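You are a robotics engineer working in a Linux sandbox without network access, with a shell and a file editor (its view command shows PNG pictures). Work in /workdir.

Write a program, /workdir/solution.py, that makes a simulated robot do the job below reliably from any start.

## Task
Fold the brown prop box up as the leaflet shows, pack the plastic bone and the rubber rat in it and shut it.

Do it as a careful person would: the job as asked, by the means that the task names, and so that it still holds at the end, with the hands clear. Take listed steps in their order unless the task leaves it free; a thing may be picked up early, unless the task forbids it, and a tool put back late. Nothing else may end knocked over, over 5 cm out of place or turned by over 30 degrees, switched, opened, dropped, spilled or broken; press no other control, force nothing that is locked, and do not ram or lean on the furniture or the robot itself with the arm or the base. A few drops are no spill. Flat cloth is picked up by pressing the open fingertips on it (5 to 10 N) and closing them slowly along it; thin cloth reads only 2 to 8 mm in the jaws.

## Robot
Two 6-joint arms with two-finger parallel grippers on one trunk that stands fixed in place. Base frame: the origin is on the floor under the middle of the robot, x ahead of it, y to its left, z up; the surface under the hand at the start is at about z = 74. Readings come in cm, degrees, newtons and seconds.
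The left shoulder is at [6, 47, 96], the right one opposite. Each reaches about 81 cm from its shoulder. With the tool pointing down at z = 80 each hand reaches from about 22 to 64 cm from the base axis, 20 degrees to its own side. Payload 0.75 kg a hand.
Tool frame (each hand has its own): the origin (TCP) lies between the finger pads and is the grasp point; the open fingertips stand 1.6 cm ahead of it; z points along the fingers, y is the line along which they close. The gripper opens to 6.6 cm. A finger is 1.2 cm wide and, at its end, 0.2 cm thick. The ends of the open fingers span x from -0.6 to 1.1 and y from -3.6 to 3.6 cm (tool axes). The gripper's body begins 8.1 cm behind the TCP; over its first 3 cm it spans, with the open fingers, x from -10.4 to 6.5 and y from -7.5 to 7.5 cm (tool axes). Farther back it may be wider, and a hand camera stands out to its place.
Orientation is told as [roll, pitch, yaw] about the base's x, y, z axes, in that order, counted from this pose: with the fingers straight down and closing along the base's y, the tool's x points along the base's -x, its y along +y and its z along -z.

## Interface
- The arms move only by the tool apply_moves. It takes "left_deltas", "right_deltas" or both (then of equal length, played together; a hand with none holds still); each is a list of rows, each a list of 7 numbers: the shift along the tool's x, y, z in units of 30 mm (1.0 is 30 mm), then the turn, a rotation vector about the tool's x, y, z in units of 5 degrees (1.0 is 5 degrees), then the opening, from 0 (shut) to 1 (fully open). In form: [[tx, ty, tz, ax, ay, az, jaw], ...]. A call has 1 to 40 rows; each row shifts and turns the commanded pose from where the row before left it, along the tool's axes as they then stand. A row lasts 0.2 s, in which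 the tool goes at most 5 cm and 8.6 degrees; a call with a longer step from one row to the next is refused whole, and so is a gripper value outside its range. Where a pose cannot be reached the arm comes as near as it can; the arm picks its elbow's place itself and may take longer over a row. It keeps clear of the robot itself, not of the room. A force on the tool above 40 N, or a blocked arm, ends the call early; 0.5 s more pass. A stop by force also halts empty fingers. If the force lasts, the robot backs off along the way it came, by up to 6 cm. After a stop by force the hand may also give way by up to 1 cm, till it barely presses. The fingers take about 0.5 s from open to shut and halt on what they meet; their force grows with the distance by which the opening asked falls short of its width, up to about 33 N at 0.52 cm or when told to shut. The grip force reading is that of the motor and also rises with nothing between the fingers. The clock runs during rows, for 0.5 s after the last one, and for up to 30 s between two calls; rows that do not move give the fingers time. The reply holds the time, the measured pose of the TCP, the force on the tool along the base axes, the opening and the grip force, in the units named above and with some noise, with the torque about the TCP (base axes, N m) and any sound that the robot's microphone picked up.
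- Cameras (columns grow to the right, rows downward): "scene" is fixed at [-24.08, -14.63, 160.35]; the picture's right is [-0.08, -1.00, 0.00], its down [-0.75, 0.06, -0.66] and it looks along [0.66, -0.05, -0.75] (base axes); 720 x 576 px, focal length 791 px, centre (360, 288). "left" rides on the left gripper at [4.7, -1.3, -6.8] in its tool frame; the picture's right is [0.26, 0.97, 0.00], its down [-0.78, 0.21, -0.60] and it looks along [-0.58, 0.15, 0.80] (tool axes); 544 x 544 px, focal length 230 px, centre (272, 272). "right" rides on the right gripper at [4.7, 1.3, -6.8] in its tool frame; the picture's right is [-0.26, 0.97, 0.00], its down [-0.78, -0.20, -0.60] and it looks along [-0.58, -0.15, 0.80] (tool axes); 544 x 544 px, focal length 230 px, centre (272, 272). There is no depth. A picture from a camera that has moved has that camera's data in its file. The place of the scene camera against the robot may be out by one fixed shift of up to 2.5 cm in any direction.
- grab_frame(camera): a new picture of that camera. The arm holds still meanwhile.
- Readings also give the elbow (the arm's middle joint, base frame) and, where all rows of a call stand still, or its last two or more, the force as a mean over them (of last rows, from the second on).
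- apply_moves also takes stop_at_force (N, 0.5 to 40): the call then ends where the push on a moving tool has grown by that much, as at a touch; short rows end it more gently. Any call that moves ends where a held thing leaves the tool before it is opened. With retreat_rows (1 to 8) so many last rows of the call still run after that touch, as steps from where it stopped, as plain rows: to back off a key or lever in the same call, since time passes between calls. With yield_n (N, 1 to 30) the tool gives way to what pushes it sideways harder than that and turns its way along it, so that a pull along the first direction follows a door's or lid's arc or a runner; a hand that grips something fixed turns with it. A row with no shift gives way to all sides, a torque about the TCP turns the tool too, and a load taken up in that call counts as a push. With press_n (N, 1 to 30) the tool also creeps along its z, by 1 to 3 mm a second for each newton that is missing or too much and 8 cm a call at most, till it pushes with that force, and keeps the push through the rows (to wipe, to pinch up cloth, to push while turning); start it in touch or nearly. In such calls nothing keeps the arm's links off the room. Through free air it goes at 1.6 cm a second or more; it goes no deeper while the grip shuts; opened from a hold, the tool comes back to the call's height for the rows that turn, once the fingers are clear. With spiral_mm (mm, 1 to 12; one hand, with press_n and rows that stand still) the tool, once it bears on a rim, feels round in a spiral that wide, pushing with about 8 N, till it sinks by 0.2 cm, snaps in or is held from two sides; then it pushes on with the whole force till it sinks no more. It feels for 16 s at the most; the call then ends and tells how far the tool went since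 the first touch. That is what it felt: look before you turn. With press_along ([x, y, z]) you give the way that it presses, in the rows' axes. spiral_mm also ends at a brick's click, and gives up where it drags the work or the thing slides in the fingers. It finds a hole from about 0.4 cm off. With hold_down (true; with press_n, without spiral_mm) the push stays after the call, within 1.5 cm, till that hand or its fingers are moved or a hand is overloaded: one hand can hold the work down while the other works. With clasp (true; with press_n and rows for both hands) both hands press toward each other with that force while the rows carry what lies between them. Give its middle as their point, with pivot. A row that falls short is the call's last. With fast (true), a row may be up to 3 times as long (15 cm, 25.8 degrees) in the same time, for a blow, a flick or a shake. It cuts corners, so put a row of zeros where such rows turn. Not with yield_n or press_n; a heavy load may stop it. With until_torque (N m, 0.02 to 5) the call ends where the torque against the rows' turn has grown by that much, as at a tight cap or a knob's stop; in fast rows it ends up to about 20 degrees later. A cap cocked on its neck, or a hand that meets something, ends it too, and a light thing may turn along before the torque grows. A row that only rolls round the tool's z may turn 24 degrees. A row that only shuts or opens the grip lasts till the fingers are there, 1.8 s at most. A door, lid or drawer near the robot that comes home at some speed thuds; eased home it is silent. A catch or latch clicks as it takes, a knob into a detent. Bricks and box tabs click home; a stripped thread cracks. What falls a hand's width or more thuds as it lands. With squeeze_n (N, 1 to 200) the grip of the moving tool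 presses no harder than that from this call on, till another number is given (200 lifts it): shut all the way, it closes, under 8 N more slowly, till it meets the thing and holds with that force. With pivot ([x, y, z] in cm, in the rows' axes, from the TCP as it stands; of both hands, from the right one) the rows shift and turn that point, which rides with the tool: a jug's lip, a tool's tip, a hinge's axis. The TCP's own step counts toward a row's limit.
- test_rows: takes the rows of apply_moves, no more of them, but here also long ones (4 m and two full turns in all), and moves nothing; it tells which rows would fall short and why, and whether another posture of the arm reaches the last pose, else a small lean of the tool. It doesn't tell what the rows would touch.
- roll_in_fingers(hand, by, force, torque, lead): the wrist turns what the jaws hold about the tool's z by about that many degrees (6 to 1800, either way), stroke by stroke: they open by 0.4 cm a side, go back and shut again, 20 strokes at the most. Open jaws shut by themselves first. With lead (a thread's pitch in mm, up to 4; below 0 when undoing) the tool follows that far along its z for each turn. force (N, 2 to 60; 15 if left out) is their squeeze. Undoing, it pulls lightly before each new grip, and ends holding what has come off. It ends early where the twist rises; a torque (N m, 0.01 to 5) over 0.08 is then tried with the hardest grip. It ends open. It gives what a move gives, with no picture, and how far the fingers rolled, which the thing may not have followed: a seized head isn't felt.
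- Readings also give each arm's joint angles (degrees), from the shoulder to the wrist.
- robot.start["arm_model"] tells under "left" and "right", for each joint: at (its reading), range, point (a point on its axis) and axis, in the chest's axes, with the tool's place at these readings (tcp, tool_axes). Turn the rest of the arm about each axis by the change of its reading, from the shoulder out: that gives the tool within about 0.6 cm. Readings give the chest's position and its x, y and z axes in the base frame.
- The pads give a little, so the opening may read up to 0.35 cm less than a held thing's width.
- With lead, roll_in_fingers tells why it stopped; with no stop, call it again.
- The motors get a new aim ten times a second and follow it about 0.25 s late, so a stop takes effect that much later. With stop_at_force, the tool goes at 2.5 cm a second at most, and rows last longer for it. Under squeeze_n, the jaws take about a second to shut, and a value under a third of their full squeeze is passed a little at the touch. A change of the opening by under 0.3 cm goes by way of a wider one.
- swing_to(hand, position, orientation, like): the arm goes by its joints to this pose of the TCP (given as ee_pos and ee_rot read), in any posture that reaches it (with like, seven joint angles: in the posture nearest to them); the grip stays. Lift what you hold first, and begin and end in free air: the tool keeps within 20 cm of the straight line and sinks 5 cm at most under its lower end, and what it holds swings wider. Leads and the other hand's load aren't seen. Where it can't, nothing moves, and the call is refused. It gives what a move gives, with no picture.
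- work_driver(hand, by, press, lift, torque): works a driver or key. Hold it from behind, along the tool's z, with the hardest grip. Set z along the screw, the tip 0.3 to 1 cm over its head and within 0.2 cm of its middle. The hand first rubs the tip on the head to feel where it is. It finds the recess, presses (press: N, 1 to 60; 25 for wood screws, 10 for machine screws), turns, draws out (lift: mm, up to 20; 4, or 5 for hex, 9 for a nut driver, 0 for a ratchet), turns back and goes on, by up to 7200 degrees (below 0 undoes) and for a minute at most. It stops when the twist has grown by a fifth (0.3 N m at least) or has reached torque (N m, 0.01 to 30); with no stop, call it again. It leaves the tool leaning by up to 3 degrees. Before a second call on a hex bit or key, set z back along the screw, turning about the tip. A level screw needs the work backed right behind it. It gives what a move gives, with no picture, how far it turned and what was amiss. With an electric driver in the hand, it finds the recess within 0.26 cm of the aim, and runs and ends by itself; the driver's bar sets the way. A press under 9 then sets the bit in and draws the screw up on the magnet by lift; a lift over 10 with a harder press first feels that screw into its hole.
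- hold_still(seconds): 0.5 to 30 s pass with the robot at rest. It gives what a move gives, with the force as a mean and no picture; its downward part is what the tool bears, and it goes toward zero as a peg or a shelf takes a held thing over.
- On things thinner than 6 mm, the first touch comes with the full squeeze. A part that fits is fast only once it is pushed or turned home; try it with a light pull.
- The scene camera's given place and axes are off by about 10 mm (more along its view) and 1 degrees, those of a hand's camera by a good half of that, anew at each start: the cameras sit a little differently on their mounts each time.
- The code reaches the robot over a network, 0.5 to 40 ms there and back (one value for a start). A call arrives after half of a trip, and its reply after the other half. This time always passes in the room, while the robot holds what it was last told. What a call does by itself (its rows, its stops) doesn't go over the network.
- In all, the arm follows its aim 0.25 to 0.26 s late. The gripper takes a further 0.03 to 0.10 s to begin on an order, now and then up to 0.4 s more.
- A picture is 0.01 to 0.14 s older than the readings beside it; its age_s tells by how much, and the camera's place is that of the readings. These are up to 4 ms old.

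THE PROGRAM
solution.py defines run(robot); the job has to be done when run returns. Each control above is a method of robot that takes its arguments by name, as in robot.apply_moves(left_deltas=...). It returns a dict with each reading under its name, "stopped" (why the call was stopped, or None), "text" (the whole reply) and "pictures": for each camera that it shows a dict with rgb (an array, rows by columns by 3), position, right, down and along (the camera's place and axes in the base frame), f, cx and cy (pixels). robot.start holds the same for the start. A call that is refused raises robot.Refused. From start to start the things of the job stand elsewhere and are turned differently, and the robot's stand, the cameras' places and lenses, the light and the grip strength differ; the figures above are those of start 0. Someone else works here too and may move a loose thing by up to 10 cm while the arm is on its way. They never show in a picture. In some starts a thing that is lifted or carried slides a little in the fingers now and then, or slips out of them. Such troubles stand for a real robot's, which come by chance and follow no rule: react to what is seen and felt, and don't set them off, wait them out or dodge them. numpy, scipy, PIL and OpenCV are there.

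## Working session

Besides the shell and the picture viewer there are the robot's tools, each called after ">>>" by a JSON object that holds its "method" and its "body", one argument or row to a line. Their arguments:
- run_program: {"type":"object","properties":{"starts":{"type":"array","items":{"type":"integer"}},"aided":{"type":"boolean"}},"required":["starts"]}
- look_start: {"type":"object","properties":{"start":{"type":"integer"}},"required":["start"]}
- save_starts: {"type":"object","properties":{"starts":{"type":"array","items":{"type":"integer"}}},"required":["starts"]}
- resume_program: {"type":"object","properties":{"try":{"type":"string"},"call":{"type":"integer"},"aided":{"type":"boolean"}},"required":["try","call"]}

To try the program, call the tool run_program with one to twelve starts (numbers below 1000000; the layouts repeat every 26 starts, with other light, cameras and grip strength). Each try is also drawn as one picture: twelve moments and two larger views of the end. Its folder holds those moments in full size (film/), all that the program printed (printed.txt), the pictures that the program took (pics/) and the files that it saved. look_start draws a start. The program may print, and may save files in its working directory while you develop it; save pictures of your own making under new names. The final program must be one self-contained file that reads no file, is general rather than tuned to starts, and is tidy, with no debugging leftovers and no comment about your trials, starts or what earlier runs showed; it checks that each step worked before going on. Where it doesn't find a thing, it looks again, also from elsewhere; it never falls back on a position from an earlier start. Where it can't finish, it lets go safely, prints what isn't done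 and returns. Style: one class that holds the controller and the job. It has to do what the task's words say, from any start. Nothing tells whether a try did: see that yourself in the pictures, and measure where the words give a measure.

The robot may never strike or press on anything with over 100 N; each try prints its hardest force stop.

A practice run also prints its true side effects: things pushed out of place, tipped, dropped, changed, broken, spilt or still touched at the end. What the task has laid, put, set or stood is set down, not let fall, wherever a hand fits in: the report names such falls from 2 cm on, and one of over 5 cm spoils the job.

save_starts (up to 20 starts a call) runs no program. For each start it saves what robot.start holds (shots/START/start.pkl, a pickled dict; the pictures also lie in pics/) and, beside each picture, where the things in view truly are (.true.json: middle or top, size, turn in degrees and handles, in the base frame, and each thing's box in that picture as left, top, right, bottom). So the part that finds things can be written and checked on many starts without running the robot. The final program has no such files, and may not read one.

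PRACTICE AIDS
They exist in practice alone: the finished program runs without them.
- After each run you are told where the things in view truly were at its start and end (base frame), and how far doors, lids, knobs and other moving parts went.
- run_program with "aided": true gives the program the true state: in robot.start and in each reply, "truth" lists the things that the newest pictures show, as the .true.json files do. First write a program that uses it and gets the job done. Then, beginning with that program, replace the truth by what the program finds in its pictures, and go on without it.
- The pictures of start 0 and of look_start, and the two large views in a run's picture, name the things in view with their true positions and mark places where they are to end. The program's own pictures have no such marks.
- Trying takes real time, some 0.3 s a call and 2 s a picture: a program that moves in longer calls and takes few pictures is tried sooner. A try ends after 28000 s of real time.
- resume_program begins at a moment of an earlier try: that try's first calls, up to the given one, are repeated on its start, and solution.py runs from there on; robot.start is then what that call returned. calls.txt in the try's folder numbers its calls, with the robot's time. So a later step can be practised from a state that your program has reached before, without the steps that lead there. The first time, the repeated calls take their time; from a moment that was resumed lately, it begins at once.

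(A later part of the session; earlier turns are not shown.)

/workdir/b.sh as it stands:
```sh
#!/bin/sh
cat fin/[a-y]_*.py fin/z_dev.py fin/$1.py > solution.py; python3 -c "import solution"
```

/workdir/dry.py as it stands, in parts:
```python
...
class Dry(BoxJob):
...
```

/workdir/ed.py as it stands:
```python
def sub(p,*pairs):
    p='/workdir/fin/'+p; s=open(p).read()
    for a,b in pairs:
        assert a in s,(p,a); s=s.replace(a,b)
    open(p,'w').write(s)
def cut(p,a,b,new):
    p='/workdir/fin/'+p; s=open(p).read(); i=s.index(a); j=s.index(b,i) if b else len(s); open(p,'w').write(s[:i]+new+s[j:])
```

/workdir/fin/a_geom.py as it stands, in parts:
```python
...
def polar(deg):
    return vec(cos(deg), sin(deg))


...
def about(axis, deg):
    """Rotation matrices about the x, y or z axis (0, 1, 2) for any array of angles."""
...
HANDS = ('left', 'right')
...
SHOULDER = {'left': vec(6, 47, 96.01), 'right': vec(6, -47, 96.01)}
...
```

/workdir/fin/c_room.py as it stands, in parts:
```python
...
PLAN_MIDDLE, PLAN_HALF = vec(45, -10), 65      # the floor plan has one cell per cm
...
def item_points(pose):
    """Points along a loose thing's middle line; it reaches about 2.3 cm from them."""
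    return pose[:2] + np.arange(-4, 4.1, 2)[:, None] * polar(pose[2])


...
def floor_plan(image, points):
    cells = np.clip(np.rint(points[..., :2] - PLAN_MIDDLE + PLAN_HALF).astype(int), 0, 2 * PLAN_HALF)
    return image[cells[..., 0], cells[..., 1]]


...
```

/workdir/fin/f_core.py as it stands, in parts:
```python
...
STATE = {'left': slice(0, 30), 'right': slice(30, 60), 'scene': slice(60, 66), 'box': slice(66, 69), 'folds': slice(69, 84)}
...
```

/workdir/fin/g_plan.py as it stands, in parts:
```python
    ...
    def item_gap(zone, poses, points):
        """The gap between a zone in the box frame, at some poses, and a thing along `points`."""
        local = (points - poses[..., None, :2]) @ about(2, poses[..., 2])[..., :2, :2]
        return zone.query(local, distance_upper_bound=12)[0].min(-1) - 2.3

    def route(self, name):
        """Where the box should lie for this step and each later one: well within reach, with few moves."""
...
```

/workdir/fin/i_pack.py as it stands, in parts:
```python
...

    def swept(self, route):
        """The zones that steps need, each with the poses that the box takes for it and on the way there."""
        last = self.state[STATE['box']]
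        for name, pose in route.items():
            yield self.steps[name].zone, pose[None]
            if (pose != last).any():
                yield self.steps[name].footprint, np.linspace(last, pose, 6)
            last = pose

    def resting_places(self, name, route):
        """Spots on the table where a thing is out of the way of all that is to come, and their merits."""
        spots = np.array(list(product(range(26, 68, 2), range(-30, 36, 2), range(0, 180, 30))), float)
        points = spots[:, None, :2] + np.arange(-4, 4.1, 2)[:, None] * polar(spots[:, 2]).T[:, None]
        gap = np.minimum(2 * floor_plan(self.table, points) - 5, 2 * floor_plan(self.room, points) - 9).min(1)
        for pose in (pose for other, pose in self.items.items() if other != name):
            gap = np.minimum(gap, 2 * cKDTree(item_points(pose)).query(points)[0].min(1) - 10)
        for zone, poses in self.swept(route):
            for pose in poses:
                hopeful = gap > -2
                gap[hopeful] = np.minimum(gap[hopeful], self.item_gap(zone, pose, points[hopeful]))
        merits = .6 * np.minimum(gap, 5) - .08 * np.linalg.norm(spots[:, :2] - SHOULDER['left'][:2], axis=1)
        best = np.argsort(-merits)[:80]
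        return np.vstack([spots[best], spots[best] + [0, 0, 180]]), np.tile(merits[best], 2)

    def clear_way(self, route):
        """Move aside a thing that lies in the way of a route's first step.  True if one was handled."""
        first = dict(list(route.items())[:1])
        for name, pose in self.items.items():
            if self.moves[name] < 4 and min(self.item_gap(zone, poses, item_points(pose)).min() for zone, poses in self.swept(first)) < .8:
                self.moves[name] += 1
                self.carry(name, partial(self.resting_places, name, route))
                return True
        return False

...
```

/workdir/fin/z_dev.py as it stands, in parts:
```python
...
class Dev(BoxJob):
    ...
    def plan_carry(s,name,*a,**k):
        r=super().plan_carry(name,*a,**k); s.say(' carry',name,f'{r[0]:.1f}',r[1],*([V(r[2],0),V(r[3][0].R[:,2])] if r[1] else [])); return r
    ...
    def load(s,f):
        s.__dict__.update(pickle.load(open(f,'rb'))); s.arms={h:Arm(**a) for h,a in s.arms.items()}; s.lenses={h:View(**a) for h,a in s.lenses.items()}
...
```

```bash
cd /workdir && cat fin/d_ways.py fin/c_room.py; cat lg.py
```

```text
# ---------------------------------------------------------------- poses of the hand

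@dataclass
class Way:
    """A place `p` for the tool's point `tip` and tool axes `R`, with the jaw opening (cm) and the push wanted there."""
    p: np.ndarray
    R: np.ndarray
    jaw: float = OPEN
    push: tuple = (0, 0, 0)
    rows: int = 1
    tip: tuple = tuple(TIP)

    @property
    def tcp(self):
        return self.p - self.R @ self.tip

    def shifted(self, offset, **changes):
        return replace(self, p=self.p + offset, **changes)

    def raised(self, height, **changes):
        return self.shifted(height * UP, **{'push': (0, 0, 0), 'rows': 1, **changes})

    def carried(self, origin, frame):
        return replace(self, p=origin + frame @ self.p, R=frame @ self.R, push=frame @ self.push)


# Balls (x, y, z, radius in tool axes) round the gripper's rail, motor, cameras and wrist, and round one finger
GRIPPER = np.array([(0, y, -9.8, 2.2) for y in (-5.8, -3, 0, 3, 5.8)]
                   + [(-9, 0, -13, 3.3), (-4.5, 0, -13, 2.5), (4.9, 0, -8.4, 2.1), (0, 0, -14, 3.8), (0, 0, -20, 4.5)])
FINGER = np.array([(.25, .2, 1.1, .6), (.25, .5, -1.3, 1.3), (.25, .9, -4.8, 2.2)])
GRIPPER_CORNERS = np.array([(x, s * y, z) for x, y, z in ((-10.4, 2.5, -10.2), (6.5, 2, -7), (2, 7.5, -8.1), (-2, 7.5, -8.1))
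                            for s in (1, -1)])


def hand_balls(tcp, tool, jaw):
    """Centres and radii of the balls round a hand, for any array of poses."""
    finger = FINGER + [0, jaw / 2, 0, 0]
    balls = np.vstack([GRIPPER, finger, finger * [1, -1, 1, 1]])
    return tcp[..., None, :] + balls[:, :3] @ np.swapaxes(tool, -1, -2), balls[:, 3]


def gap_between(ways, others):
    """The least distance between two hands, each in any of its poses."""
    (a, a_radii), (b, b_radii) = ((np.vstack(x), np.hstack(r)) for x, r in
                                  (zip(*(hand_balls(w.tcp, w.R, w.jaw) for w in group)) for group in (ways, others)))
    return (np.linalg.norm(a[:, None] - b, axis=-1) - a_radii[:, None] - b_radii).min()


def viewing(point, tool, height, ahead=.4):
    """The pose with these tool axes whose camera sees a point of the table `ahead` of the fingers (a slope), from `height` + 8."""
    ray = tool @ vec(-ahead, 0, .9)
    return Way(vec(*point, 0) + ray * (height + 8) / min(ray[2], -.3) - tool @ vec(4.5, 0, -8.4), tool)


def box_frame(pose):
    """Origin and axes of the box for any array of (x, y, yaw)."""
    return pose * [1, 1, 0] + TABLE_Z * UP, about(2, pose[..., 2])


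# ---------------------------------------------------------------- seeing the table and the loose things

BONE, RAT = 'plastic bone', 'rubber rat'
ITEM_SHAPES = {BONE: [(x, 0, .8) for x in np.arange(-4, 4.1, .25)] + [(x, y, 1.15) for x in (-5.05, 5.05) for y in (-.85, .85)],
               RAT: [(x, 0, 1.85 - .075 * x * x) for x in np.arange(-3.5, 3.6, .25)]}     # discs: x, y, radius
ITEM_SEEN = .66     # the least likeness that counts as a sighting
PLAN_MIDDLE, PLAN_HALF = vec(45, -10), 65      # the floor plan has one cell per cm


def is_table(view):
    """Where a picture shows the table top or card."""
    warmth = cv2.blur(view.warmth, (5, 5))
    return ((warmth > -.085) & (warmth < .24) & (view.hidden < .1)).astype(np.float32)


def find_item(view, name, middle, half):
    """The best match for a loose thing within `half` of `middle`: its likeness (to 1) and (x, y, yaw)."""
    step, size = .3, 28
    dark = cv2.morphologyEx((view.light < -.75).astype(np.uint8), cv2.MORPH_OPEN, np.ones((3, 3)))
    parts = cv2.connectedComponents(dark)[1]
    own = np.isin(parts, np.r_[parts[[0, -1]].ravel(), parts[:, [0, -1]].ravel()]) & (parts > 0)
    feature = np.maximum(view.light, -.15) - 2 * view.warmth if name == BONE else np.minimum(-view.light, 1.1) - 2 * view.warmth
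    reach = (int(half / step) + size) * step
    feature, shown, ground = (table_grid(view, x.astype(np.float32), middle, reach, step, 1.3) for x in (feature, ~own, is_table(view)))
    cells = np.moveaxis(np.mgrid[-size:size + 1, -size:size + 1], 0, -1) * step
    discs, best = np.array(ITEM_SHAPES[name]), (0, None)
    for yaw in range(0, 180, 6):
        outside = (np.linalg.norm(cells[:, :, None] - discs[:, :2] @ about(2, yaw)[:2, :2].T, axis=-1) - discs[:, 2]).min(-1)
        window, shape = outside < 2, np.clip(.5 - outside / .5, 0, 1)
        shape = window * (shape - shape[window].mean())

        def average(image, kernel):
            return cv2.matchTemplate(image, (kernel / abs(kernel).sum()).astype(np.float32), cv2.TM_CCORR)

        variance = np.maximum(average(feature ** 2, window) - average(feature, window) ** 2, 0) + (.06 if name == BONE else .2) ** 2
        score = average(feature, shape) * abs(shape[window]).mean() / shape[window].std() / np.sqrt(variance)
        score *= (average(shown, outside < .3) > .97) * np.minimum(1, .5 + average(ground, window & (outside > 1)))
        at = np.unravel_index(score.argmax(), score.shape)
        if score[at] > best[0]:
            best = score[at], vec(*(middle + (vec(*at) + size) * step - reach), yaw)
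    return best


def item_points(pose):
    """Points along a loose thing's middle line; it reaches about 2.3 cm from them."""
    return pose[:2] + np.arange(-4, 4.1, 2)[:, None] * polar(pose[2])


def depth_in(mask):
    """Distance to a mask's edge, negative outside it."""
    inside, outside = (cv2.distanceTransform(m.astype(np.uint8), cv2.DIST_L2, 5) for m in (mask, ~mask))
    return inside - outside + .5 - mask


def floor_plan(image, points):
    cells = np.clip(np.rint(points[..., :2] - PLAN_MIDDLE + PLAN_HALF).astype(int), 0, 2 * PLAN_HALF)
    return image[cells[..., 0], cells[..., 1]]


def map_room(views, covered):
    """Two floor plans: how far inside the free table top a place is, and how far from whatever stands on or beside it."""
    def votes(test):
        return sum(table_grid(v, test(v).astype(np.float32), PLAN_MIDDLE, PLAN_HALF, 1) for v in views)

    def tidy(mask, first, then):
        mask = cv2.morphologyEx(mask.astype(np.uint8), first, np.ones((3, 3)))
        return cv2.morphologyEx(mask, then, np.ones((5, 5)))

    seen, bare, timber = votes(lambda v: v.hidden < .1), votes(is_table), votes(lambda v: cv2.blur(v.warmth, (5, 5)) > .27)
    cells = np.moveaxis(np.indices(seen.shape), 0, -1) + PLAN_MIDDLE - PLAN_HALF
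    free = tidy((bare > .5 * seen + .1) | (cKDTree(covered).query(cells)[0] < 2.6), cv2.MORPH_OPEN, cv2.MORPH_CLOSE)
    parts = cv2.connectedComponents(cv2.morphologyEx(free, cv2.MORPH_OPEN, np.ones((5, 5))))[1]
    free = parts == np.bincount(parts[parts > 0]).argmax()
    beside = tidy(~free & (timber > .4 * seen + .1) & (cells[..., 0] > 30), cv2.MORPH_CLOSE, cv2.MORPH_OPEN)
    behind = cv2.morphologyEx((~free & (free.cumsum(0) > 14)).astype(np.uint8), cv2.MORPH_OPEN, np.ones((5, 5)))
    return depth_in(free), depth_in(np.maximum.accumulate(beside | behind) == 0)
# compact log: python3 lg.py run [first call [last call]]
import sys,re
run=sys.argv[1]; a=int(sys.argv[2]) if len(sys.argv)>2 else 0; b=int(sys.argv[3]) if len(sys.argv)>3 else 9999; out=''
KEY={2:'rs',3:'ls',4:'lfe',5:'rfe',6:'lbe',7:'rbe',8:'wt iw',9:'fw',10:'llw',11:'rlw',12:'lf',13:'bw l',16:'bw l'}; st=0; last=None
for l in open(f'/workdir/runs/{run}/log.txt'):
    m=re.match(r'#(\d+) (.*)',l)
    if not m: out+='\n'+l.rstrip(); continue
    n,t=int(m[1]),m[2].strip()
    if re.match(r'== \d',t): st=int(t.split()[1])
    if not a<=n<=b or re.match(r'[lr] \(',t): continue
    if t.startswith('look'):
        f=[x for x in re.findall(r'\w+=-?\d+~\d+(?:/-?\d+)?',t) if x.split('=')[0] in KEY.get(st,'').split()]
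        sh=re.findall(r'\d+:\d\.\d+',t)
        if 'BAD' in t: out+=f' [#{n} BAD {t[5]} {sh[-1] if sh else ""}]'
        elif f and f!=last: out+=' '+','.join(re.sub(r'^\w+=' if st not in(8,13,16) else '^$','',re.sub(r'~[012]\b','',x)) for x in f); last=f
        continue
    if re.match(r'== \d',t): out+=f'\n#{n} {st}{KEY.get(st,"").split(" ")[0]}:'
    elif t.startswith('=='): out+=f' #{n} '+t[3:]
    else:
        t=re.sub(r'stroke .*peak None',r'x',t); t=re.sub(r'stroke (\S+) .*',r'S',t); t=re.sub(r'overbend .*','O',t); t=re.sub(r'stopped in row \d+ \((.)\w+\): ',r'\1:',t).replace('the held thing left the tool','left').replace(' -> ','>')
        out+=' |'+t[:110].replace(' N  ','').replace('F at ','F')
print(out[1:])
```

```bash
cd /workdir && cat > t21.py <<'E'
from dry import *
import glob
f=sys.argv[1]
d=pickle.load(open(f,'rb'))
s=Dry(d['state'][66:69]); s.state=d['state']; s.table,s.room,s.items=d['table'],d['room'],d['items']
s.state[69:]=0
print(s.state[66:69],s.items)
r=s.route('right side')
for k,v in r.items(): print(k,v.round(),[round(float(s.item_gap(s.steps[k].zone,v[None],item_points(p)).min()),1) for p in s.items.values()])
for n in s.items:
    sp,me=s.resting_places(n,r)
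    print(n,sp[:5],me[:5]); print(s.plan_carry(n,sp,me)[:3])
im=np.dstack([(s.table>0)*120+(s.room>0)*100]*3).astype(np.uint8)
K=6; im=cv2.resize(im,None,fx=K,fy=K,interpolation=cv2.INTER_NEAREST)
def px(p): c=(np.array(p[:2])-PLAN_MIDDLE+PLAN_HALF+.5)*K; return int(c[1]),int(c[0])
for zone,poses in s.swept(r):
    for pose in poses:
        for p in zone.data@about(2,pose[2])[:2,:2].T+pose[:2]: cv2.circle(im,px(p),1,(0,120,255),-1)
for p in s.items.values():
    for q in item_points(p): cv2.circle(im,px(q),12,(255,0,0),-1)
cv2.imwrite('v/a.png',im[::-1,::-1])
E
ls runs/065_start24/state*; python3 t21.py runs/065_start24/state115.pkl
```

```text
runs/065_start24/state0.pkl
runs/065_start24/state115.pkl
runs/065_start24/state17.pkl
runs/065_start24/state195.pkl
runs/065_start24/state332.pkl
[ 33.58 -12.8  -37.22] {'rubber rat': array([ 54.9, -20.8,  30. ]), 'plastic bone': array([37.8, 10.1, 42. ])}
right side [ 42. -14. -30.] [-1.8, 2.6]
left side [ 32. -10.   0.] [4.3, -2.1]
left front ear [ 32. -10.   0.] [7.5, -2.1]
right front ear [34. -6.  0.] [3.8, -2.1]
left back ear [34. -6.  0.] [3.8, -2.1]
right back ear [34. -6.  0.] [3.8, -2.1]
inner wall [ 30. -14.   0.] [inf, 0.3]
wall top [36. -8. -6.] [5.2, -1.8]
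front wall [34. -6.  0.] [3.8, -2.1]
wall rim [34. -6.  0.] [3.8, 1.9]
left lid wing [34. -6.  0.] [3.8, 1.9]
right lid wing [ 50. -12. -36.] [-2.0, inf]
lid flap [ 50. -12. -36.] [-2.0, inf]
back wall [32. -4.  0.] [9.4, -0.4]
lid [ 36.  -8. -18.] [8.4, 3.0]
rubber rat [[ 28.   4.  60.]
 [ 30.   4.  90.]
 [ 28.   2.   0.]
 [ 32.   4. 150.]
 [ 32.   4. 120.]] [-5.06 -5.14 -5.21 -5.22 -5.24]
(np.float64(2.296899604797363), 'right', array([34.,  2., 30.]))
plastic bone [[ 34.  10.  60.]
 [ 32.   8.  30.]
 [ 38.  12.   0.]
 [ 38.  12.  30.]
 [ 36.  10. 120.]] [-4.91 -4.95 -4.99 -4.99 -5.01]
(np.float64(5.877264741146316), 'left', array([ 34.,  10., 240.]))
```

View /workdir/v/a.png

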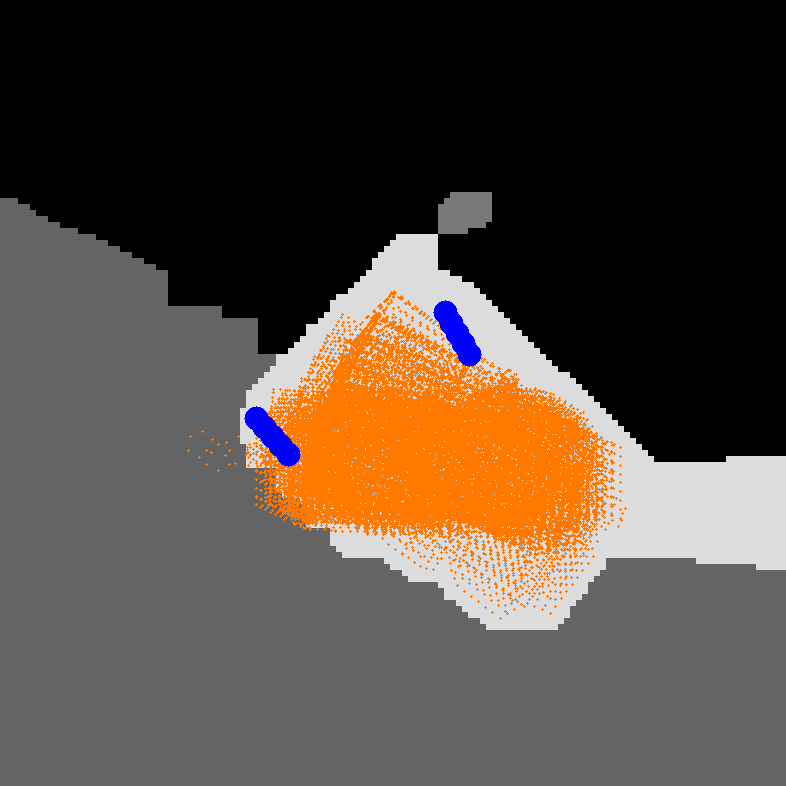

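```bash
cd /workdir && cat > e.py <<'E'
from ed import *
cut('i_pack.py','    def resting_places(','    def clear_way(','''    def resting_places(self, name, route):
        """Spots on the table where a thing stays out of the way for as long as possible, and their merits."""
        spots = np.array(list(product(range(26, 68, 2), range(-44, 36, 2), range(0, 180, 30))), float)
        points = spots[:, None, :2] + np.arange(-4, 4.1, 2)[:, None] * polar(spots[:, 2]).T[:, None]
        gap, gaps = np.minimum(2 * floor_plan(self.table, points) - 5, 2 * floor_plan(self.room, points) - 9).min(1), []
        for pose in (pose for other, pose in self.items.items() if other != name):
            gap = np.minimum(gap, 2 * cKDTree(item_points(pose)).query(points)[0].min(1) - 10)
        for stage in self.swept(route):
            for zone, pose in stage:
                hopeful = gap > -2
                gap[hopeful] = np.minimum(gap[hopeful], self.item_gap(zone, pose, points[hopeful]))
            gaps.append(np.minimum(gap, 5))
        stretch = np.min([np.linalg.norm(spots[:, :2] - SHOULDER[hand][:2], axis=1) + 6 * (hand == 'right') for hand in HANDS], 0)
        merits = .6 * np.mean(gaps, 0) + 2 * np.minimum(gaps[0] - 1.5, 0) - .08 * stretch
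        best = np.argsort(-merits)[:80]
        return np.vstack([spots[best], spots[best] + [0, 0, 180]]), np.tile(merits[best], 2)

''')
cut('i_pack.py','    def swept(','    def resting_places(','''    def swept(self, route):
        """For each step of a route, the zones that it and the way there need, each with a pose of the box."""
        last = self.state[STATE['box']]
        for name, pose in route.items():
            step = self.steps[name]
            yield [(step.zone, pose)] + [(step.footprint, between) for between in np.linspace(last, pose, 6) if (pose != last).any()]
            last = pose

''')
sub('i_pack.py',("""        first = dict(list(route.items())[:1])
        for name, pose in self.items.items():
            if self.moves[name] < 4 and min(self.item_gap(zone, poses, item_points(pose)).min() for zone, poses in self.swept(first)) < .8:""",
"""        for name, pose in self.items.items():
            if self.moves[name] < 5 and min(self.item_gap(*needed, item_points(pose)) for needed in next(self.swept(route))) < .8:"""))
E
cat ed.py; python3 e.py && ./b.sh x2 && sed -i 's/^for zone,poses in s.swept(r):/for st in s.swept(r):/; s/^    for pose in poses:/    for zone,pose in st:/' t21.py && python3 t21.py runs/065_start24/state115.pkl | tail -14; for k in 0 17 20 12; do f=$(ls -v runs/065_start$k/state*.pkl | sed -n 3p); echo $f; python3 t21.py $f | cut -c1-150 | awk 'NR==1||NR>16' | grep -v '^ \['; done
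```

```text
def sub(p,*pairs):
    p='/workdir/fin/'+p; s=open(p).read()
    for a,b in pairs:
        assert a in s,(p,a); s=s.replace(a,b)
    open(p,'w').write(s)
def cut(p,a,b,new):
    p='/workdir/fin/'+p; s=open(p).read(); i=s.index(a); j=s.index(b,i) if b else len(s); open(p,'w').write(s[:i]+new+s[j:])
back wall [32. -4.  0.] [9.4, -0.4]
lid [ 36.  -8. -18.] [8.4, 3.0]
rubber rat [[ 58. -20.  60.]
 [ 60. -16.  60.]
 [ 56. -22.  60.]
 [ 62. -14.  60.]
 [ 58. -18.  60.]] [-5.25 -5.54 -6.14 -6.78 -7.19]
(np.float64(1.9831770830711566), 'right', array([ 58., -20.,  60.]))
plastic bone [[ 40.  10.   0.]
 [ 38.  10.  30.]
 [ 44.  10. 150.]
 [ 40.  10.  30.]
 [ 40.  12.   0.]] [-6.07 -7.5  -8.24 -8.29 -8.79]
(np.float64(4.4), 'left', array([ 40.,  10., 180.]))
runs/065_start0/state80.pkl
[ 36.74 -23.27 -43.74] {'rubber rat': array([ 51.6,  -2.5, 120. ]), 'plastic bone': array([30.6,  2.3,  0. ])}
rubber rat [[ 26.  -8.  30.]
(np.float64(2.4329317500074943), 'right', array([ 26.,  -8., 390.]))
plastic bone [[ 26.  -8.  30.]
(np.float64(4.141454745214126), 'left', array([30.,  0., 30.]))
runs/065_start17/state43.pkl
[ 32.41  -9.9  -16.31] {'rubber rat': array([51. ,  8.6, 42. ]), 'plastic bone': array([24.9, 16.1, 96. ])}
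rubber rat [[ 48.  14.   0.]
(np.float64(2.088750795337452), 'left', array([ 54.,  12., 180.]))
plastic bone [[42. 16.  0.]
(np.float64(2.1937994956970215), 'left', array([ 42.,  16., 180.]))
runs/065_start20/state32.pkl
[30.28 -5.68 17.89] {'rubber rat': array([51.6, 22.1, 30. ]), 'plastic bone': array([55.5, 12.5, 18. ])}
rubber rat [[46. 20.  0.]
(np.float64(2.3), 'left', array([48., 18., 30.]))
plastic bone [[ 26. -44. 120.]
(np.float64(1.896899700164795), 'left', array([ 54.,  14., 210.]))
runs/065_start12/state31.pkl
[ 45.79   4.77 -36.15] {'rubber rat': array([53.7, 26.3, 18. ]), 'plastic bone': array([ 33. ,  26.6, 162. ])}
rubber rat [[ 28.  16.  90.]
(np.float64(2.2), 'left', array([28., 16., 90.]))
plastic bone [[32. 24. 30.]
(np.float64(3.5937997817993166), 'left', array([ 32.,  26., 360.]))
```

>>> {"method": "run_program", "body": {
  "starts": [1,7,12,16,23,0,20,24,9,17],
  "aided": true
}}

```text
start 1: the program ran to its end; ended at 1552 s after 662 calls; force stops 9, the hardest at 46 N; side effects: none; picture: runs/070_start1/film.png
truly, at the start (base frame, cm): brown prop box middle [38.3, -3.8, 74.1], turned 178.0 degrees; plastic bone middle [53.4, 24.5, 75.2], turned -149.0 degrees; brown prop box inside top [38.3, -4.0, 74.3], turned 178.0 degrees; rubber rat middle [65.6, 14.7, 75.3], turned 86.0 degrees; brown prop box right side middle [27.7, -3.5, 74.1], turned to 0.0 degrees (shut 90.0, open 0.0); brown prop box right back ear middle [27.4, -14.6, 74.1], turned to 0.0 degrees (shut 90.0, open 0.0); brown prop box back wall middle [38.0, -14.9, 74.1], turned to -0.0 degrees (shut 90.0, open 0.0); brown prop box right front ear middle [28.0, 7.7, 74.1], turned to -0.0 degrees (shut 90.0, open 0.0); brown prop box front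 wall middle [38.6, 7.3, 74.1], turned to -0.0 degrees (shut 90.0, open 0.0); brown prop box right lid wing middle [28.1, -25.6, 74.1], turned to 0.0 degrees (shut 90.0, open 0.0); brown prop box wall top middle [38.6, 10.1, 74.1], turned to -0.0 degrees (shut 90.0, open 0.0); brown prop box lid middle [37.7, -25.5, 74.1], turned to 0.0 degrees (shut 90.0, open 0.0); brown prop box left side middle [48.9, -4.1, 74.1], turned to 0.0 degrees (shut 90.0, open 0.0); brown prop box left back ear middle [48.6, -15.1, 74.1], turned to 0.0 degrees (shut 90.0, open 0.0); brown prop box inner wall middle [38.7, 12.9, 74.1], turned to 0.0 degrees (shut 90.0, open 0.0); brown prop box left front ear middle [49.2, 7.2, 74.1], turned to -0.0 degrees (shut 90.0, open 0.0)
truly, at the end (base frame, cm): brown prop box middle [27.0, -4.8, 74.1], turned -171.0 degrees; plastic bone middle [30.2, -5.6, 75.5], turned 90.0 degrees; brown prop box inside top [27.0, -5.0, 74.3], turned -171.0 degrees; rubber rat middle [24.4, -5.8, 75.6], turned -93.0 degrees; brown prop box lid flap middle [29.6, -20.4, 95.0], turned to -10.8 degrees (shut 90.0, open 0.0); brown prop box left lid wing middle [36.4, -15.5, 85.7], turned to 96.2 degrees (shut 90.0, open 0.0); brown prop box lid middle [29.2, -18.5, 85.1], turned to 45.7 degrees (shut 90.0, open 0.0); brown prop box right lid wing middle [21.6, -17.9, 85.7], turned to 97.9 degrees (shut 90.0, open 0.0); brown prop box wall top middle [25.7, 3.4, 79.0], turned to 94.7 degrees (shut 90.0, open 0.0); brown prop box left side middle [35.1, -3.5, 76.6], turned to 89.8 degrees (shut 90.0, open 0.0); brown prop box inner wall middle [25.7, 3.1, 76.6], turned to 84.5 degrees (shut 90.0, open 0.0); brown prop box front wall middle [25.6, 3.8, 76.6],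 turned to 89.5 degrees (shut 90.0, open 0.0); brown prop box left back ear middle [33.7, -12.4, 76.6], turned to 85.3 degrees (shut 90.0, open 0.0); brown prop box right side middle [19.0, -6.1, 76.6], turned to 89.8 degrees (shut 90.0, open 0.0); brown prop box right back ear middle [23.0, -14.1, 76.6], turned to 86.1 degrees (shut 90.0, open 0.0); brown prop box back wall middle [28.7, -15.3, 75.6], turned to 35.4 degrees (shut 90.0, open 0.0)
truly, parts that move: brown prop box right side turns from 90 (shut) to 0 (open) degrees: 0 at the start, 0 to 146.1 on the way, 89.8 at the end; brown prop box right back ear turns from 90 (shut) to 0 (open) degrees: 0 at the start, -23.1 to 146.3 on the way, 86.1 at the end; brown prop box back wall turns from 90 (shut) to 0 (open) degrees: -0 at the start, -0.5 to 90.5 on the way, 35.4 at the end; brown prop box right front ear turns from 90 (shut) to 0 (open) degrees: -0 at the start, -22.7 to 145.9 on the way, 89.6 at the end; brown prop box front wall turns from 90 (shut) to 0 (open) degrees: -0 at the start, -0.2 to 90.8 on the way, 89.5 at the end; brown prop box right lid wing turns from 90 (shut) to 0 (open) degrees: 0 at the start, 0 to 168.6 on the way, 97.9 at the end; brown prop box wall top turns from 90 (shut) to 0 (open) degrees: -0 at the start, -0.3 to 97.3 on the way, 94.7 at the end; brown prop box lid turns from 90 (shut) to 0 (open) degrees: 0 at the start, -1.3 to 91.8 on the way, 45.7 at the end

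start 7: the program ran to its end; ended at 1590 s after 690 calls; force stops 4, the hardest at 46 N; side effects: none; picture: runs/070_start7/film.png
truly, at the start (base frame, cm): brown prop box middle [49.1, -19.3, 74.1], turned 168.0 degrees; plastic bone middle [43.5, 10.1, 75.2], turned 59.0 degrees; brown prop box inside top [49.1, -19.5, 74.3], turned 168.0 degrees; rubber rat middle [57.7, 8.7, 75.3], turned 136.0 degrees; brown prop box right back ear middle [36.5, -28.0, 74.1], turned to 0.0 degrees (shut 90.0, open 0.0); brown prop box back wall middle [46.8, -30.2, 74.1], turned to -0.0 degrees (shut 90.0, open 0.0); brown prop box right lid wing middle [35.2, -38.9, 74.1], turned to 0.0 degrees (shut 90.0, open 0.0); brown prop box right side middle [38.7, -17.1, 74.1], turned to 0.0 degrees (shut 90.0, open 0.0); brown prop box lid middle [44.6, -40.6, 74.1], turned to 0.0 degrees (shut 90.0, open 0.0); brown prop box right front ear middle [41.0, -6.1, 74.1], turned to -0.0 degrees (shut 90.0, open 0.0); brown prop box left back ear middle [57.2, -32.3, 74.1], turned to 0.0 degrees (shut 90.0, open 0.0); brown prop box left lid wing middle [54.0, -42.9, 74.1], turned to 0.0 degrees (shut 90.0, open 0.0); brown prop box lid flap middle [42.6, -50.5, 74.1], turned to 0.0 degrees (shut 90.0, open 0.0); brown prop box left side middle [59.5, -21.5, 74.1], turned to 0.0 degrees (shut 90.0, open 0.0); brown prop box inner wall middle [52.5, -3.0, 74.1], turned to 0.0 degrees (shut 90.0, open 0.0); brown prop box front wall middle [51.4, -8.4, 74.1], turned to -0.0 degrees (shut 90.0, open 0.0)
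truly, at the end (base frame, cm): brown prop box middle [38.0, -10.1, 74.1], turned -178.0 degrees; plastic bone middle [35.4, -10.7, 75.5], turned 103.0 degrees; brown prop box inside top [38.0, -10.2, 74.3], turned -178.0 degrees; rubber rat middle [40.5, -12.0, 75.6], turned 103.0 degrees; brown prop box right back ear middle [32.9, -18.6, 76.6], turned to 89.5 degrees (shut 90.0, open 0.0); brown prop box back wall middle [38.4, -18.8, 76.6], turned to 88.3 degrees (shut 90.0, open 0.0); brown prop box wall top middle [37.7, -1.7, 79.0], turned to 91.0 degrees (shut 90.0, open 0.0); brown prop box front wall middle [37.7, -1.4, 76.6], turned to 89.4 degrees (shut 90.0, open 0.0); brown prop box left back ear middle [43.8, -18.2, 76.6], turned to 89.5 degrees (shut 90.0, open 0.0); brown prop box inner wall middle [37.7, -2.1, 76.6], turned to 88.2 degrees (shut 90.0, open 0.0); brown prop box lid flap middle [37.7, -2.5, 76.4], turned to 85.9 degrees (shut 90.0, open 0.0); brown prop box lid middle [38.1, -10.7, 78.7], turned to 94.0 degrees (shut 90.0, open 0.0); brown prop box right lid wing middle [30.6, -10.7, 76.8], turned to 98.5 degrees (shut 90.0, open 0.0); brown prop box right side middle [29.9, -10.4, 76.6], turned to 89.6 degrees (shut 90.0, open 0.0)
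truly, parts that move: brown prop box right back ear turns from 90 (shut) to 0 (open) degrees: 0 at the start, -12.5 to 145 on the way, 89.5 at the end; brown prop box back wall turns from 90 (shut) to 0 (open) degrees: -0 at the start, -0.3 to 90.5 on the way, 88.3 at the end; brown prop box right lid wing turns from 90 (shut) to 0 (open) degrees: 0 at the start, 0 to 168.1 on the way, 98.5 at the end; brown prop box right side turns from 90 (shut) to 0 (open) degrees: 0 at the start, 0 to 140.6 on the way, 89.6 at the end; brown prop box lid turns from 90 (shut) to 0 (open) degrees: 0 at the start, -0.6 to 94 on the way, 94 at the end; brown prop box right front ear turns from 90 (shut) to 0 (open) degrees: -0 at the start, -12.5 to 145.8 on the way, 89.6 at the end; brown prop box left back ear turns from 90 (shut) to 0 (open) degrees: 0 at the start, -6.7 to 144 on the way, 89.5 at the end; brown prop box left lid wing turns from 90 (shut) to 0 (open) degrees: 0 at the start, 0 to 156.3 on the way, 91.3 at the end

start 12: the program ran to its end; ended at 1468 s after 618 calls; force stops 3, the hardest at 40 N; side effects: none; picture: runs/070_start12/film.png
truly, at the start (base frame, cm): brown prop box middle [46.2, 4.3, 74.1], turned 144.0 degrees; plastic bone middle [33.8, 26.1, 75.2], turned -17.0 degrees; brown prop box inside top [46.1, 4.2, 74.3], turned 144.0 degrees; rubber rat middle [53.6, 26.6, 75.3], turned 10.0 degrees; brown prop box right back ear middle [31.1, 1.7, 74.1], turned to 0.0 degrees (shut 90.0, open 0.0); brown prop box back wall middle [39.6, -4.6, 74.1], turned to -0.0 degrees (shut 90.0, open 0.0); brown prop box right side middle [37.6, 10.6, 74.1], turned to 0.0 degrees (shut 90.0, open 0.0); brown prop box right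 lid wing middle [25.3, -7.7, 74.1], turned to 0.0 degrees (shut 90.0, open 0.0); brown prop box lid middle [33.3, -13.1, 74.1], turned to 0.0 degrees (shut 90.0, open 0.0); brown prop box left back ear middle [48.1, -10.9, 74.1], turned to 0.0 degrees (shut 90.0, open 0.0); brown prop box right front ear middle [44.3, 19.7, 74.1], turned to -0.0 degrees (shut 90.0, open 0.0); brown prop box left lid wing middle [40.8, -19.1, 74.1], turned to 0.0 degrees (shut 90.0, open 0.0); brown prop box left side middle [54.7, -2.0, 74.1], turned to 0.0 degrees (shut 90.0, open 0.0); brown prop box lid flap middle [27.2, -21.3, 74.1], turned to 0.0 degrees (shut 90.0, open 0.0); brown prop box front wall middle [52.8, 13.3, 74.1], turned to -0.0 degrees (shut 90.0, open 0.0); brown prop box wall top middle [54.4, 15.5, 74.1], turned to -0.0 degrees (shut 90.0, open 0.0)
truly, at the end (base frame, cm): brown prop box middle [38.5, -10.4, 74.1], turned -179.0 degrees; plastic bone middle [41.7, -11.6, 75.5], turned 101.0 degrees; brown prop box inside top [38.5, -10.6, 74.3], turned -179.0 degrees; rubber rat middle [35.1, -12.3, 75.6], turned 80.0 degrees; brown prop box right back ear middle [33.2, -18.9, 76.6], turned to 89.5 degrees (shut 90.0, open 0.0); brown prop box back wall middle [38.7, -19.1, 76.6], turned to 88.7 degrees (shut 90.0, open 0.0); brown prop box wall top middle [38.3, -2.1, 79.0], turned to 91.5 degrees (shut 90.0, open 0.0); brown prop box left back ear middle [44.1, -18.6, 76.6], turned to 89.5 degrees (shut 90.0, open 0.0); brown prop box front wall middle [38.2, -1.7, 76.6], turned to 89.4 degrees (shut 90.0, open 0.0); brown prop box inner wall middle [38.3, -2.4, 76.6], turned to 87.7 degrees (shut 90.0, open 0.0); brown prop box lid flap middle [38.3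, -2.8, 76.4], turned to 86.3 degrees (shut 90.0, open 0.0); brown prop box lid middle [38.5, -11.0, 78.7], turned to 93.6 degrees (shut 90.0, open 0.0); brown prop box right lid wing middle [31.1, -10.9, 76.8], turned to 98.7 degrees (shut 90.0, open 0.0); brown prop box right side middle [30.3, -10.6, 76.6], turned to 89.5 degrees (shut 90.0, open 0.0)
truly, parts that move: brown prop box right back ear turns from 90 (shut) to 0 (open) degrees: 0 at the start, -16.1 to 147 on the way, 89.5 at the end; brown prop box back wall turns from 90 (shut) to 0 (open) degrees: -0 at the start, -0.7 to 90.5 on the way, 88.7 at the end; brown prop box right side turns from 90 (shut) to 0 (open) degrees: 0 at the start, 0 to 143.4 on the way, 89.5 at the end; brown prop box right lid wing turns from 90 (shut) to 0 (open) degrees: 0 at the start, 0 to 167.3 on the way, 98.7 at the end; brown prop box lid turns from 90 (shut) to 0 (open) degrees: 0 at the start, -0.4 to 93.6 on the way, 93.6 at the end; brown prop box left back ear turns from 90 (shut) to 0 (open) degrees: 0 at the start, -7.8 to 141.5 on the way, 89.5 at the end; brown prop box right front ear turns from 90 (shut) to 0 (open) degrees: -0 at the start, -15.4 to 145.8 on the way, 89.6 at the end; brown prop box left lid wing turns from 90 (shut) to 0 (open) degrees: 0 at the start, 0 to 164.5 on the way, 97.5 at the end

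start 16: the program ran to its end; ended at 1591 s after 670 calls; force stops 7, the hardest at 45 N; side effects: none; picture: runs/070_start16/film.png
truly, at the start (base frame, cm): brown prop box middle [39.0, -0.9, 74.1], turned -176.0 degrees; plastic bone middle [54.9, 22.8, 75.2], turned 74.0 degrees; brown prop box inside top [39.0, -1.1, 74.3], turned -176.0 degrees; rubber rat middle [67.6, 25.3, 75.3], turned 7.0 degrees; brown prop box right back ear middle [29.3, -12.7, 74.1], turned to 0.0 degrees (shut 90.0, open 0.0); brown prop box right side middle [28.4, -1.7, 74.1], turned to -0.0 degrees (shut 90.0, open 0.0); brown prop box inner wall middle [37.7, 15.7, 74.1], turned to 0.0 degrees (shut 90.0, open 0.0); brown prop box wall top middle [37.9, 13.0, 74.1], turned to -0.0 degrees (shut 90.0, open 0.0); brown prop box back wall middle [39.8, -12.0, 74.1], turned to -0.0 degrees (shut 90.0, open 0.0); brown prop box front wall middle [38.1, 10.2, 74.1], turned to -0.0 degrees (shut 90.0, open 0.0); brown prop box right lid wing middle [31.1, -23.6, 74.1], turned to 0.0 degrees (shut 90.0, open 0.0); brown prop box right front ear middle [27.6, 9.5, 74.1], turned to -0.0 degrees (shut 90.0, open 0.0); brown prop box left front ear middle [48.7, 11.1, 74.1], turned to -0.0 degrees (shut 90.0, open 0.0); brown prop box lid middle [40.7, -22.5, 74.1], turned to 0.0 degrees (shut 90.0, open 0.0); brown prop box left back ear middle [50.4, -11.1, 74.1], turned to 0.0 degrees (shut 90.0, open 0.0); brown prop box left side middle [49.6, -0.1, 74.1], turned to 0.0 degrees (shut 90.0, open 0.0)
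truly, at the end (base frame, cm): brown prop box middle [36.5, -7.6, 74.1], turned -174.0 degrees; plastic bone middle [34.2, -9.2, 75.5], turned -83.0 degrees; brown prop box inside top [36.5, -7.8, 74.3], turned -174.0 degrees; rubber rat middle [40.7, -8.2, 75.6], turned -81.0 degrees; brown prop box wall top middle [35.6, 0.7, 79.0], turned to 94.0 degrees (shut 90.0, open 0.0); brown prop box front wall middle [35.5, 1.0, 76.6], turned to 89.4 degrees (shut 90.0, open 0.0); brown prop box lid flap middle [35.7, -0.1, 77.1], turned to 87.2 degrees (shut 90.0, open 0.0); brown prop box inner wall middle [35.6, 0.3, 76.6], turned to 85.2 degrees (shut 90.0, open 0.0); brown prop box right back ear middle [32.1, -16.5, 76.6], turned to 89.4 degrees (shut 90.0, open 0.0); brown prop box back wall middle [37.5, -16.3, 76.6], turned to 87.4 degrees (shut 90.0, open 0.0); brown prop box left back ear middle [42.8, -15.3, 76.6], turned to 89.4 degrees (shut 90.0, open 0.0); brown prop box right side middle [28.4, -8.5, 76.6], turned to 89.8 degrees (shut 90.0, open 0.0); brown prop box right lid wing middle [29.2, -8.8, 77.2], turned to 98.9 degrees (shut 90.0, open 0.0); brown prop box lid middle [36.6, -8.3, 79.1], turned to 92.4 degrees (shut 90.0, open 0.0)
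truly, parts that move: brown prop box right back ear turns from 90 (shut) to 0 (open) degrees: 0 at the start, -17 to 144.5 on the way, 89.4 at the end; brown prop box right side turns from 90 (shut) to 0 (open) degrees: -0 at the start, -0 to 143.8 on the way, 89.8 at the end; brown prop box inner wall turns from 90 (shut) to 0 (open) degrees: 0 at the start, -0.1 to 109 on the way, 85.2 at the end; brown prop box wall top turns from 90 (shut) to 0 (open) degrees: -0 at the start, -0.1 to 96.6 on the way, 94 at the end; brown prop box back wall turns from 90 (shut) to 0 (open) degrees: -0 at the start, -1.1 to 90.5 on the way, 87.4 at the end; brown prop box front wall turns from 90 (shut) to 0 (open) degrees: -0 at the start, -0.3 to 91 on the way, 89.4 at the end; brown prop box right lid wing turns from 90 (shut) to 0 (open) degrees: 0 at the start, 0 to 166.6 on the way, 98.9 at the end; brown prop box right front ear turns from 90 (shut) to 0 (open) degrees: -0 at the start, -16.7 to 139.9 on the way, 89.6 at the end

start 23: the program ran to its end; ended at 1827 s after 833 calls; force stops 41, the hardest at 47 N; side effects: none; picture: runs/070_start23/film.png
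truly, at the start (base frame, cm): brown prop box middle [48.2, -10.2, 74.1], turned 178.0 degrees; plastic bone middle [47.1, 19.0, 75.2], turned -141.0 degrees; brown prop box inside top [48.2, -10.4, 74.3], turned 178.0 degrees; rubber rat middle [69.1, 20.7, 75.3], turned 20.0 degrees; brown prop box right side middle [37.6, -9.8, 74.1], turned to 0.0 degrees (shut 90.0, open 0.0); brown prop box right back ear middle [37.1, -20.8, 74.1], turned to 0.0 degrees (shut 90.0, open 0.0); brown prop box right front ear middle [38.1, 1.5, 74.1], turned to -0.0 degrees (shut 90.0, open 0.0); brown prop box back wall middle [47.7, -21.3, 74.1], turned to -0.0 degrees (shut 90.0, open 0.0); brown prop box right lid wing middle [37.6, -31.8, 74.1], turned to 0.0 degrees (shut 90.0, open 0.0); brown prop box front wall middle [48.6, 0.9, 74.1], turned to -0.0 degrees (shut 90.0, open 0.0); brown prop box lid middle [47.2, -31.9, 74.1], turned to 0.0 degrees (shut 90.0, open 0.0); brown prop box wall top middle [48.8, 3.7, 74.1], turned to -0.0 degrees (shut 90.0, open 0.0); brown prop box inner wall middle [48.9, 6.4, 74.1], turned to 0.0 degrees (shut 90.0, open 0.0); brown prop box left side middle [58.8, -10.7, 74.1], turned to 0.0 degrees (shut 90.0, open 0.0); brown prop box left back ear middle [58.3, -21.7, 74.1], turned to 0.0 degrees (shut 90.0, open 0.0); brown prop box left front ear middle [59.2, 0.5, 74.1], turned to -0.0 degrees (shut 90.0, open 0.0)
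truly, at the end (base frame, cm): brown prop box middle [38.2, -5.9, 74.1], turned -177.0 degrees; plastic bone middle [47.1, 19.0, 75.2], turned -141.0 degrees; brown prop box inside top [38.2, -6.1, 74.3], turned -177.0 degrees; rubber rat middle [69.1, 20.7, 75.3], turned 20.0 degrees; brown prop box lid flap middle [39.8, -37.7, 75.0], turned to 0.6 degrees (shut 90.0, open 0.0); brown prop box right lid wing middle [29.7, -28.4, 74.7], turned to 0.2 degrees (shut 90.0, open 0.0); brown prop box inner wall middle [37.6, 4.7, 79.8], turned to 81.6 degrees (shut 90.0, open 0.0); brown prop box lid middle [39.3, -27.6, 74.7], turned to -2.0 degrees (shut 90.0, open 0.0); brown prop box wall top middle [37.5, 6.4, 77.9], turned to 13.7 degrees (shut 90.0, open 0.0); brown prop box right front ear middle [32.3, 2.4, 76.8], turned to 83.8 degrees (shut 90.0, open 0.0); brown prop box front wall middle [37.6, 4.5, 75.9], turned to 45.3 degrees (shut 90.0, open 0.0); brown prop box left lid wing middle [48.9, -27.4, 74.7], turned to 0.3 degrees (shut 90.0, open 0.0); brown prop box right back ear middle [33.1, -14.8, 76.7], turned to 84.6 degrees (shut 90.0, open 0.0); brown prop box left front ear middle [43.2, 3.0, 76.9], turned to 83.2 degrees (shut 90.0, open 0.0); brown prop box back wall middle [38.7, -17.0, 74.3], turned to 3.7 degrees (shut 90.0, open 0.0); brown prop box right side middle [29.9, -6.3, 76.6], turned to 86.9 degrees (shut 90.0, open 0.0)
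truly, parts that move: brown prop box right side turns from 90 (shut) to 0 (open) degrees: 0 at the start, 0 to 146.2 on the way, 86.9 at the end; brown prop box right back ear turns from 90 (shut) to 0 (open) degrees: 0 at the start, -23.4 to 148.6 on the way, 84.6 at the end; brown prop box right front ear turns from 90 (shut) to 0 (open) degrees: -0 at the start, -23 to 141.2 on the way, 83.8 at the end; brown prop box back wall turns from 90 (shut) to 0 (open) degrees: -0 at the start, -2.5 to 23.6 on the way, 3.7 at the end; brown prop box right lid wing turns from 90 (shut) to 0 (open) degrees: 0 at the start, 0 to 0.3 on the way, 0.2 at the end; brown prop box front wall turns from 90 (shut) to 0 (open) degrees: -0 at the start, -0.3 to 90.6 on the way, 45.3 at the end; brown prop box lid turns from 90 (shut) to 0 (open) degrees: 0 at the start, -2.3 to 4.3 on the way, -2 at the end; brown prop box wall top turns from 90 (shut) to 0 (open) degrees: -0 at the start, -0.1 to 27.8 on the way, 13.7 at the end
Not done: locking the front wall; raising the left lid wing; raising the right lid wing; creasing the lid flap; raising the back wall; packing the rubber rat; packing the plastic bone; shutting the lid

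start 0: the program ran to its end; ended at 698 s after 314 calls; force stops 1, the hardest at 46 N; side effects: none; picture: runs/070_start0/film.png
truly, at the start (base frame, cm): brown prop box middle [36.4, -23.6, 74.1], turned 136.0 degrees; plastic bone middle [29.9, 1.7, 75.2], turned 1.0 degrees; brown prop box inside top [36.3, -23.8, 74.3], turned 136.0 degrees; rubber rat middle [51.1, -3.4, 75.3], turned 125.0 degrees; brown prop box right front ear middle [36.7, -8.2, 74.1], turned to -0.0 degrees (shut 90.0, open 0.0); brown prop box left back ear middle [36.4, -39.0, 74.1], turned to 0.0 degrees (shut 90.0, open 0.0); brown prop box inner wall middle [48.0, -11.7, 74.1], turned to 0.0 degrees (shut 90.0, open 0.0); brown prop box wall top middle [46.1, -13.7, 74.1], turned to -0.0 degrees (shut 90.0, open 0.0); brown prop box left side middle [44.1, -31.0, 74.1], turned to 0.0 degrees (shut 90.0, open 0.0); brown prop box right side middle [28.8, -16.3, 74.1], turned to 0.0 degrees (shut 90.0, open 0.0); brown prop box front wall middle [44.2, -15.7, 74.1], turned to -0.0 degrees (shut 90.0, open 0.0); leaflet middle [61.3, -42.4, 87.3], turned -144.0 degrees; brown prop box back wall middle [28.7, -31.6, 74.1], turned to -0.0 degrees (shut 90.0, open 0.0); brown prop box left lid wing middle [28.0, -46.2, 74.1], turned to 0.0 degrees (shut 90.0, open 0.0); brown prop box lid middle [21.3, -39.3, 74.1], turned to 0.0 degrees (shut 90.0, open 0.0); brown prop box left front ear middle [51.9, -22.9, 74.1], turned to -0.0 degrees (shut 90.0, open 0.0)
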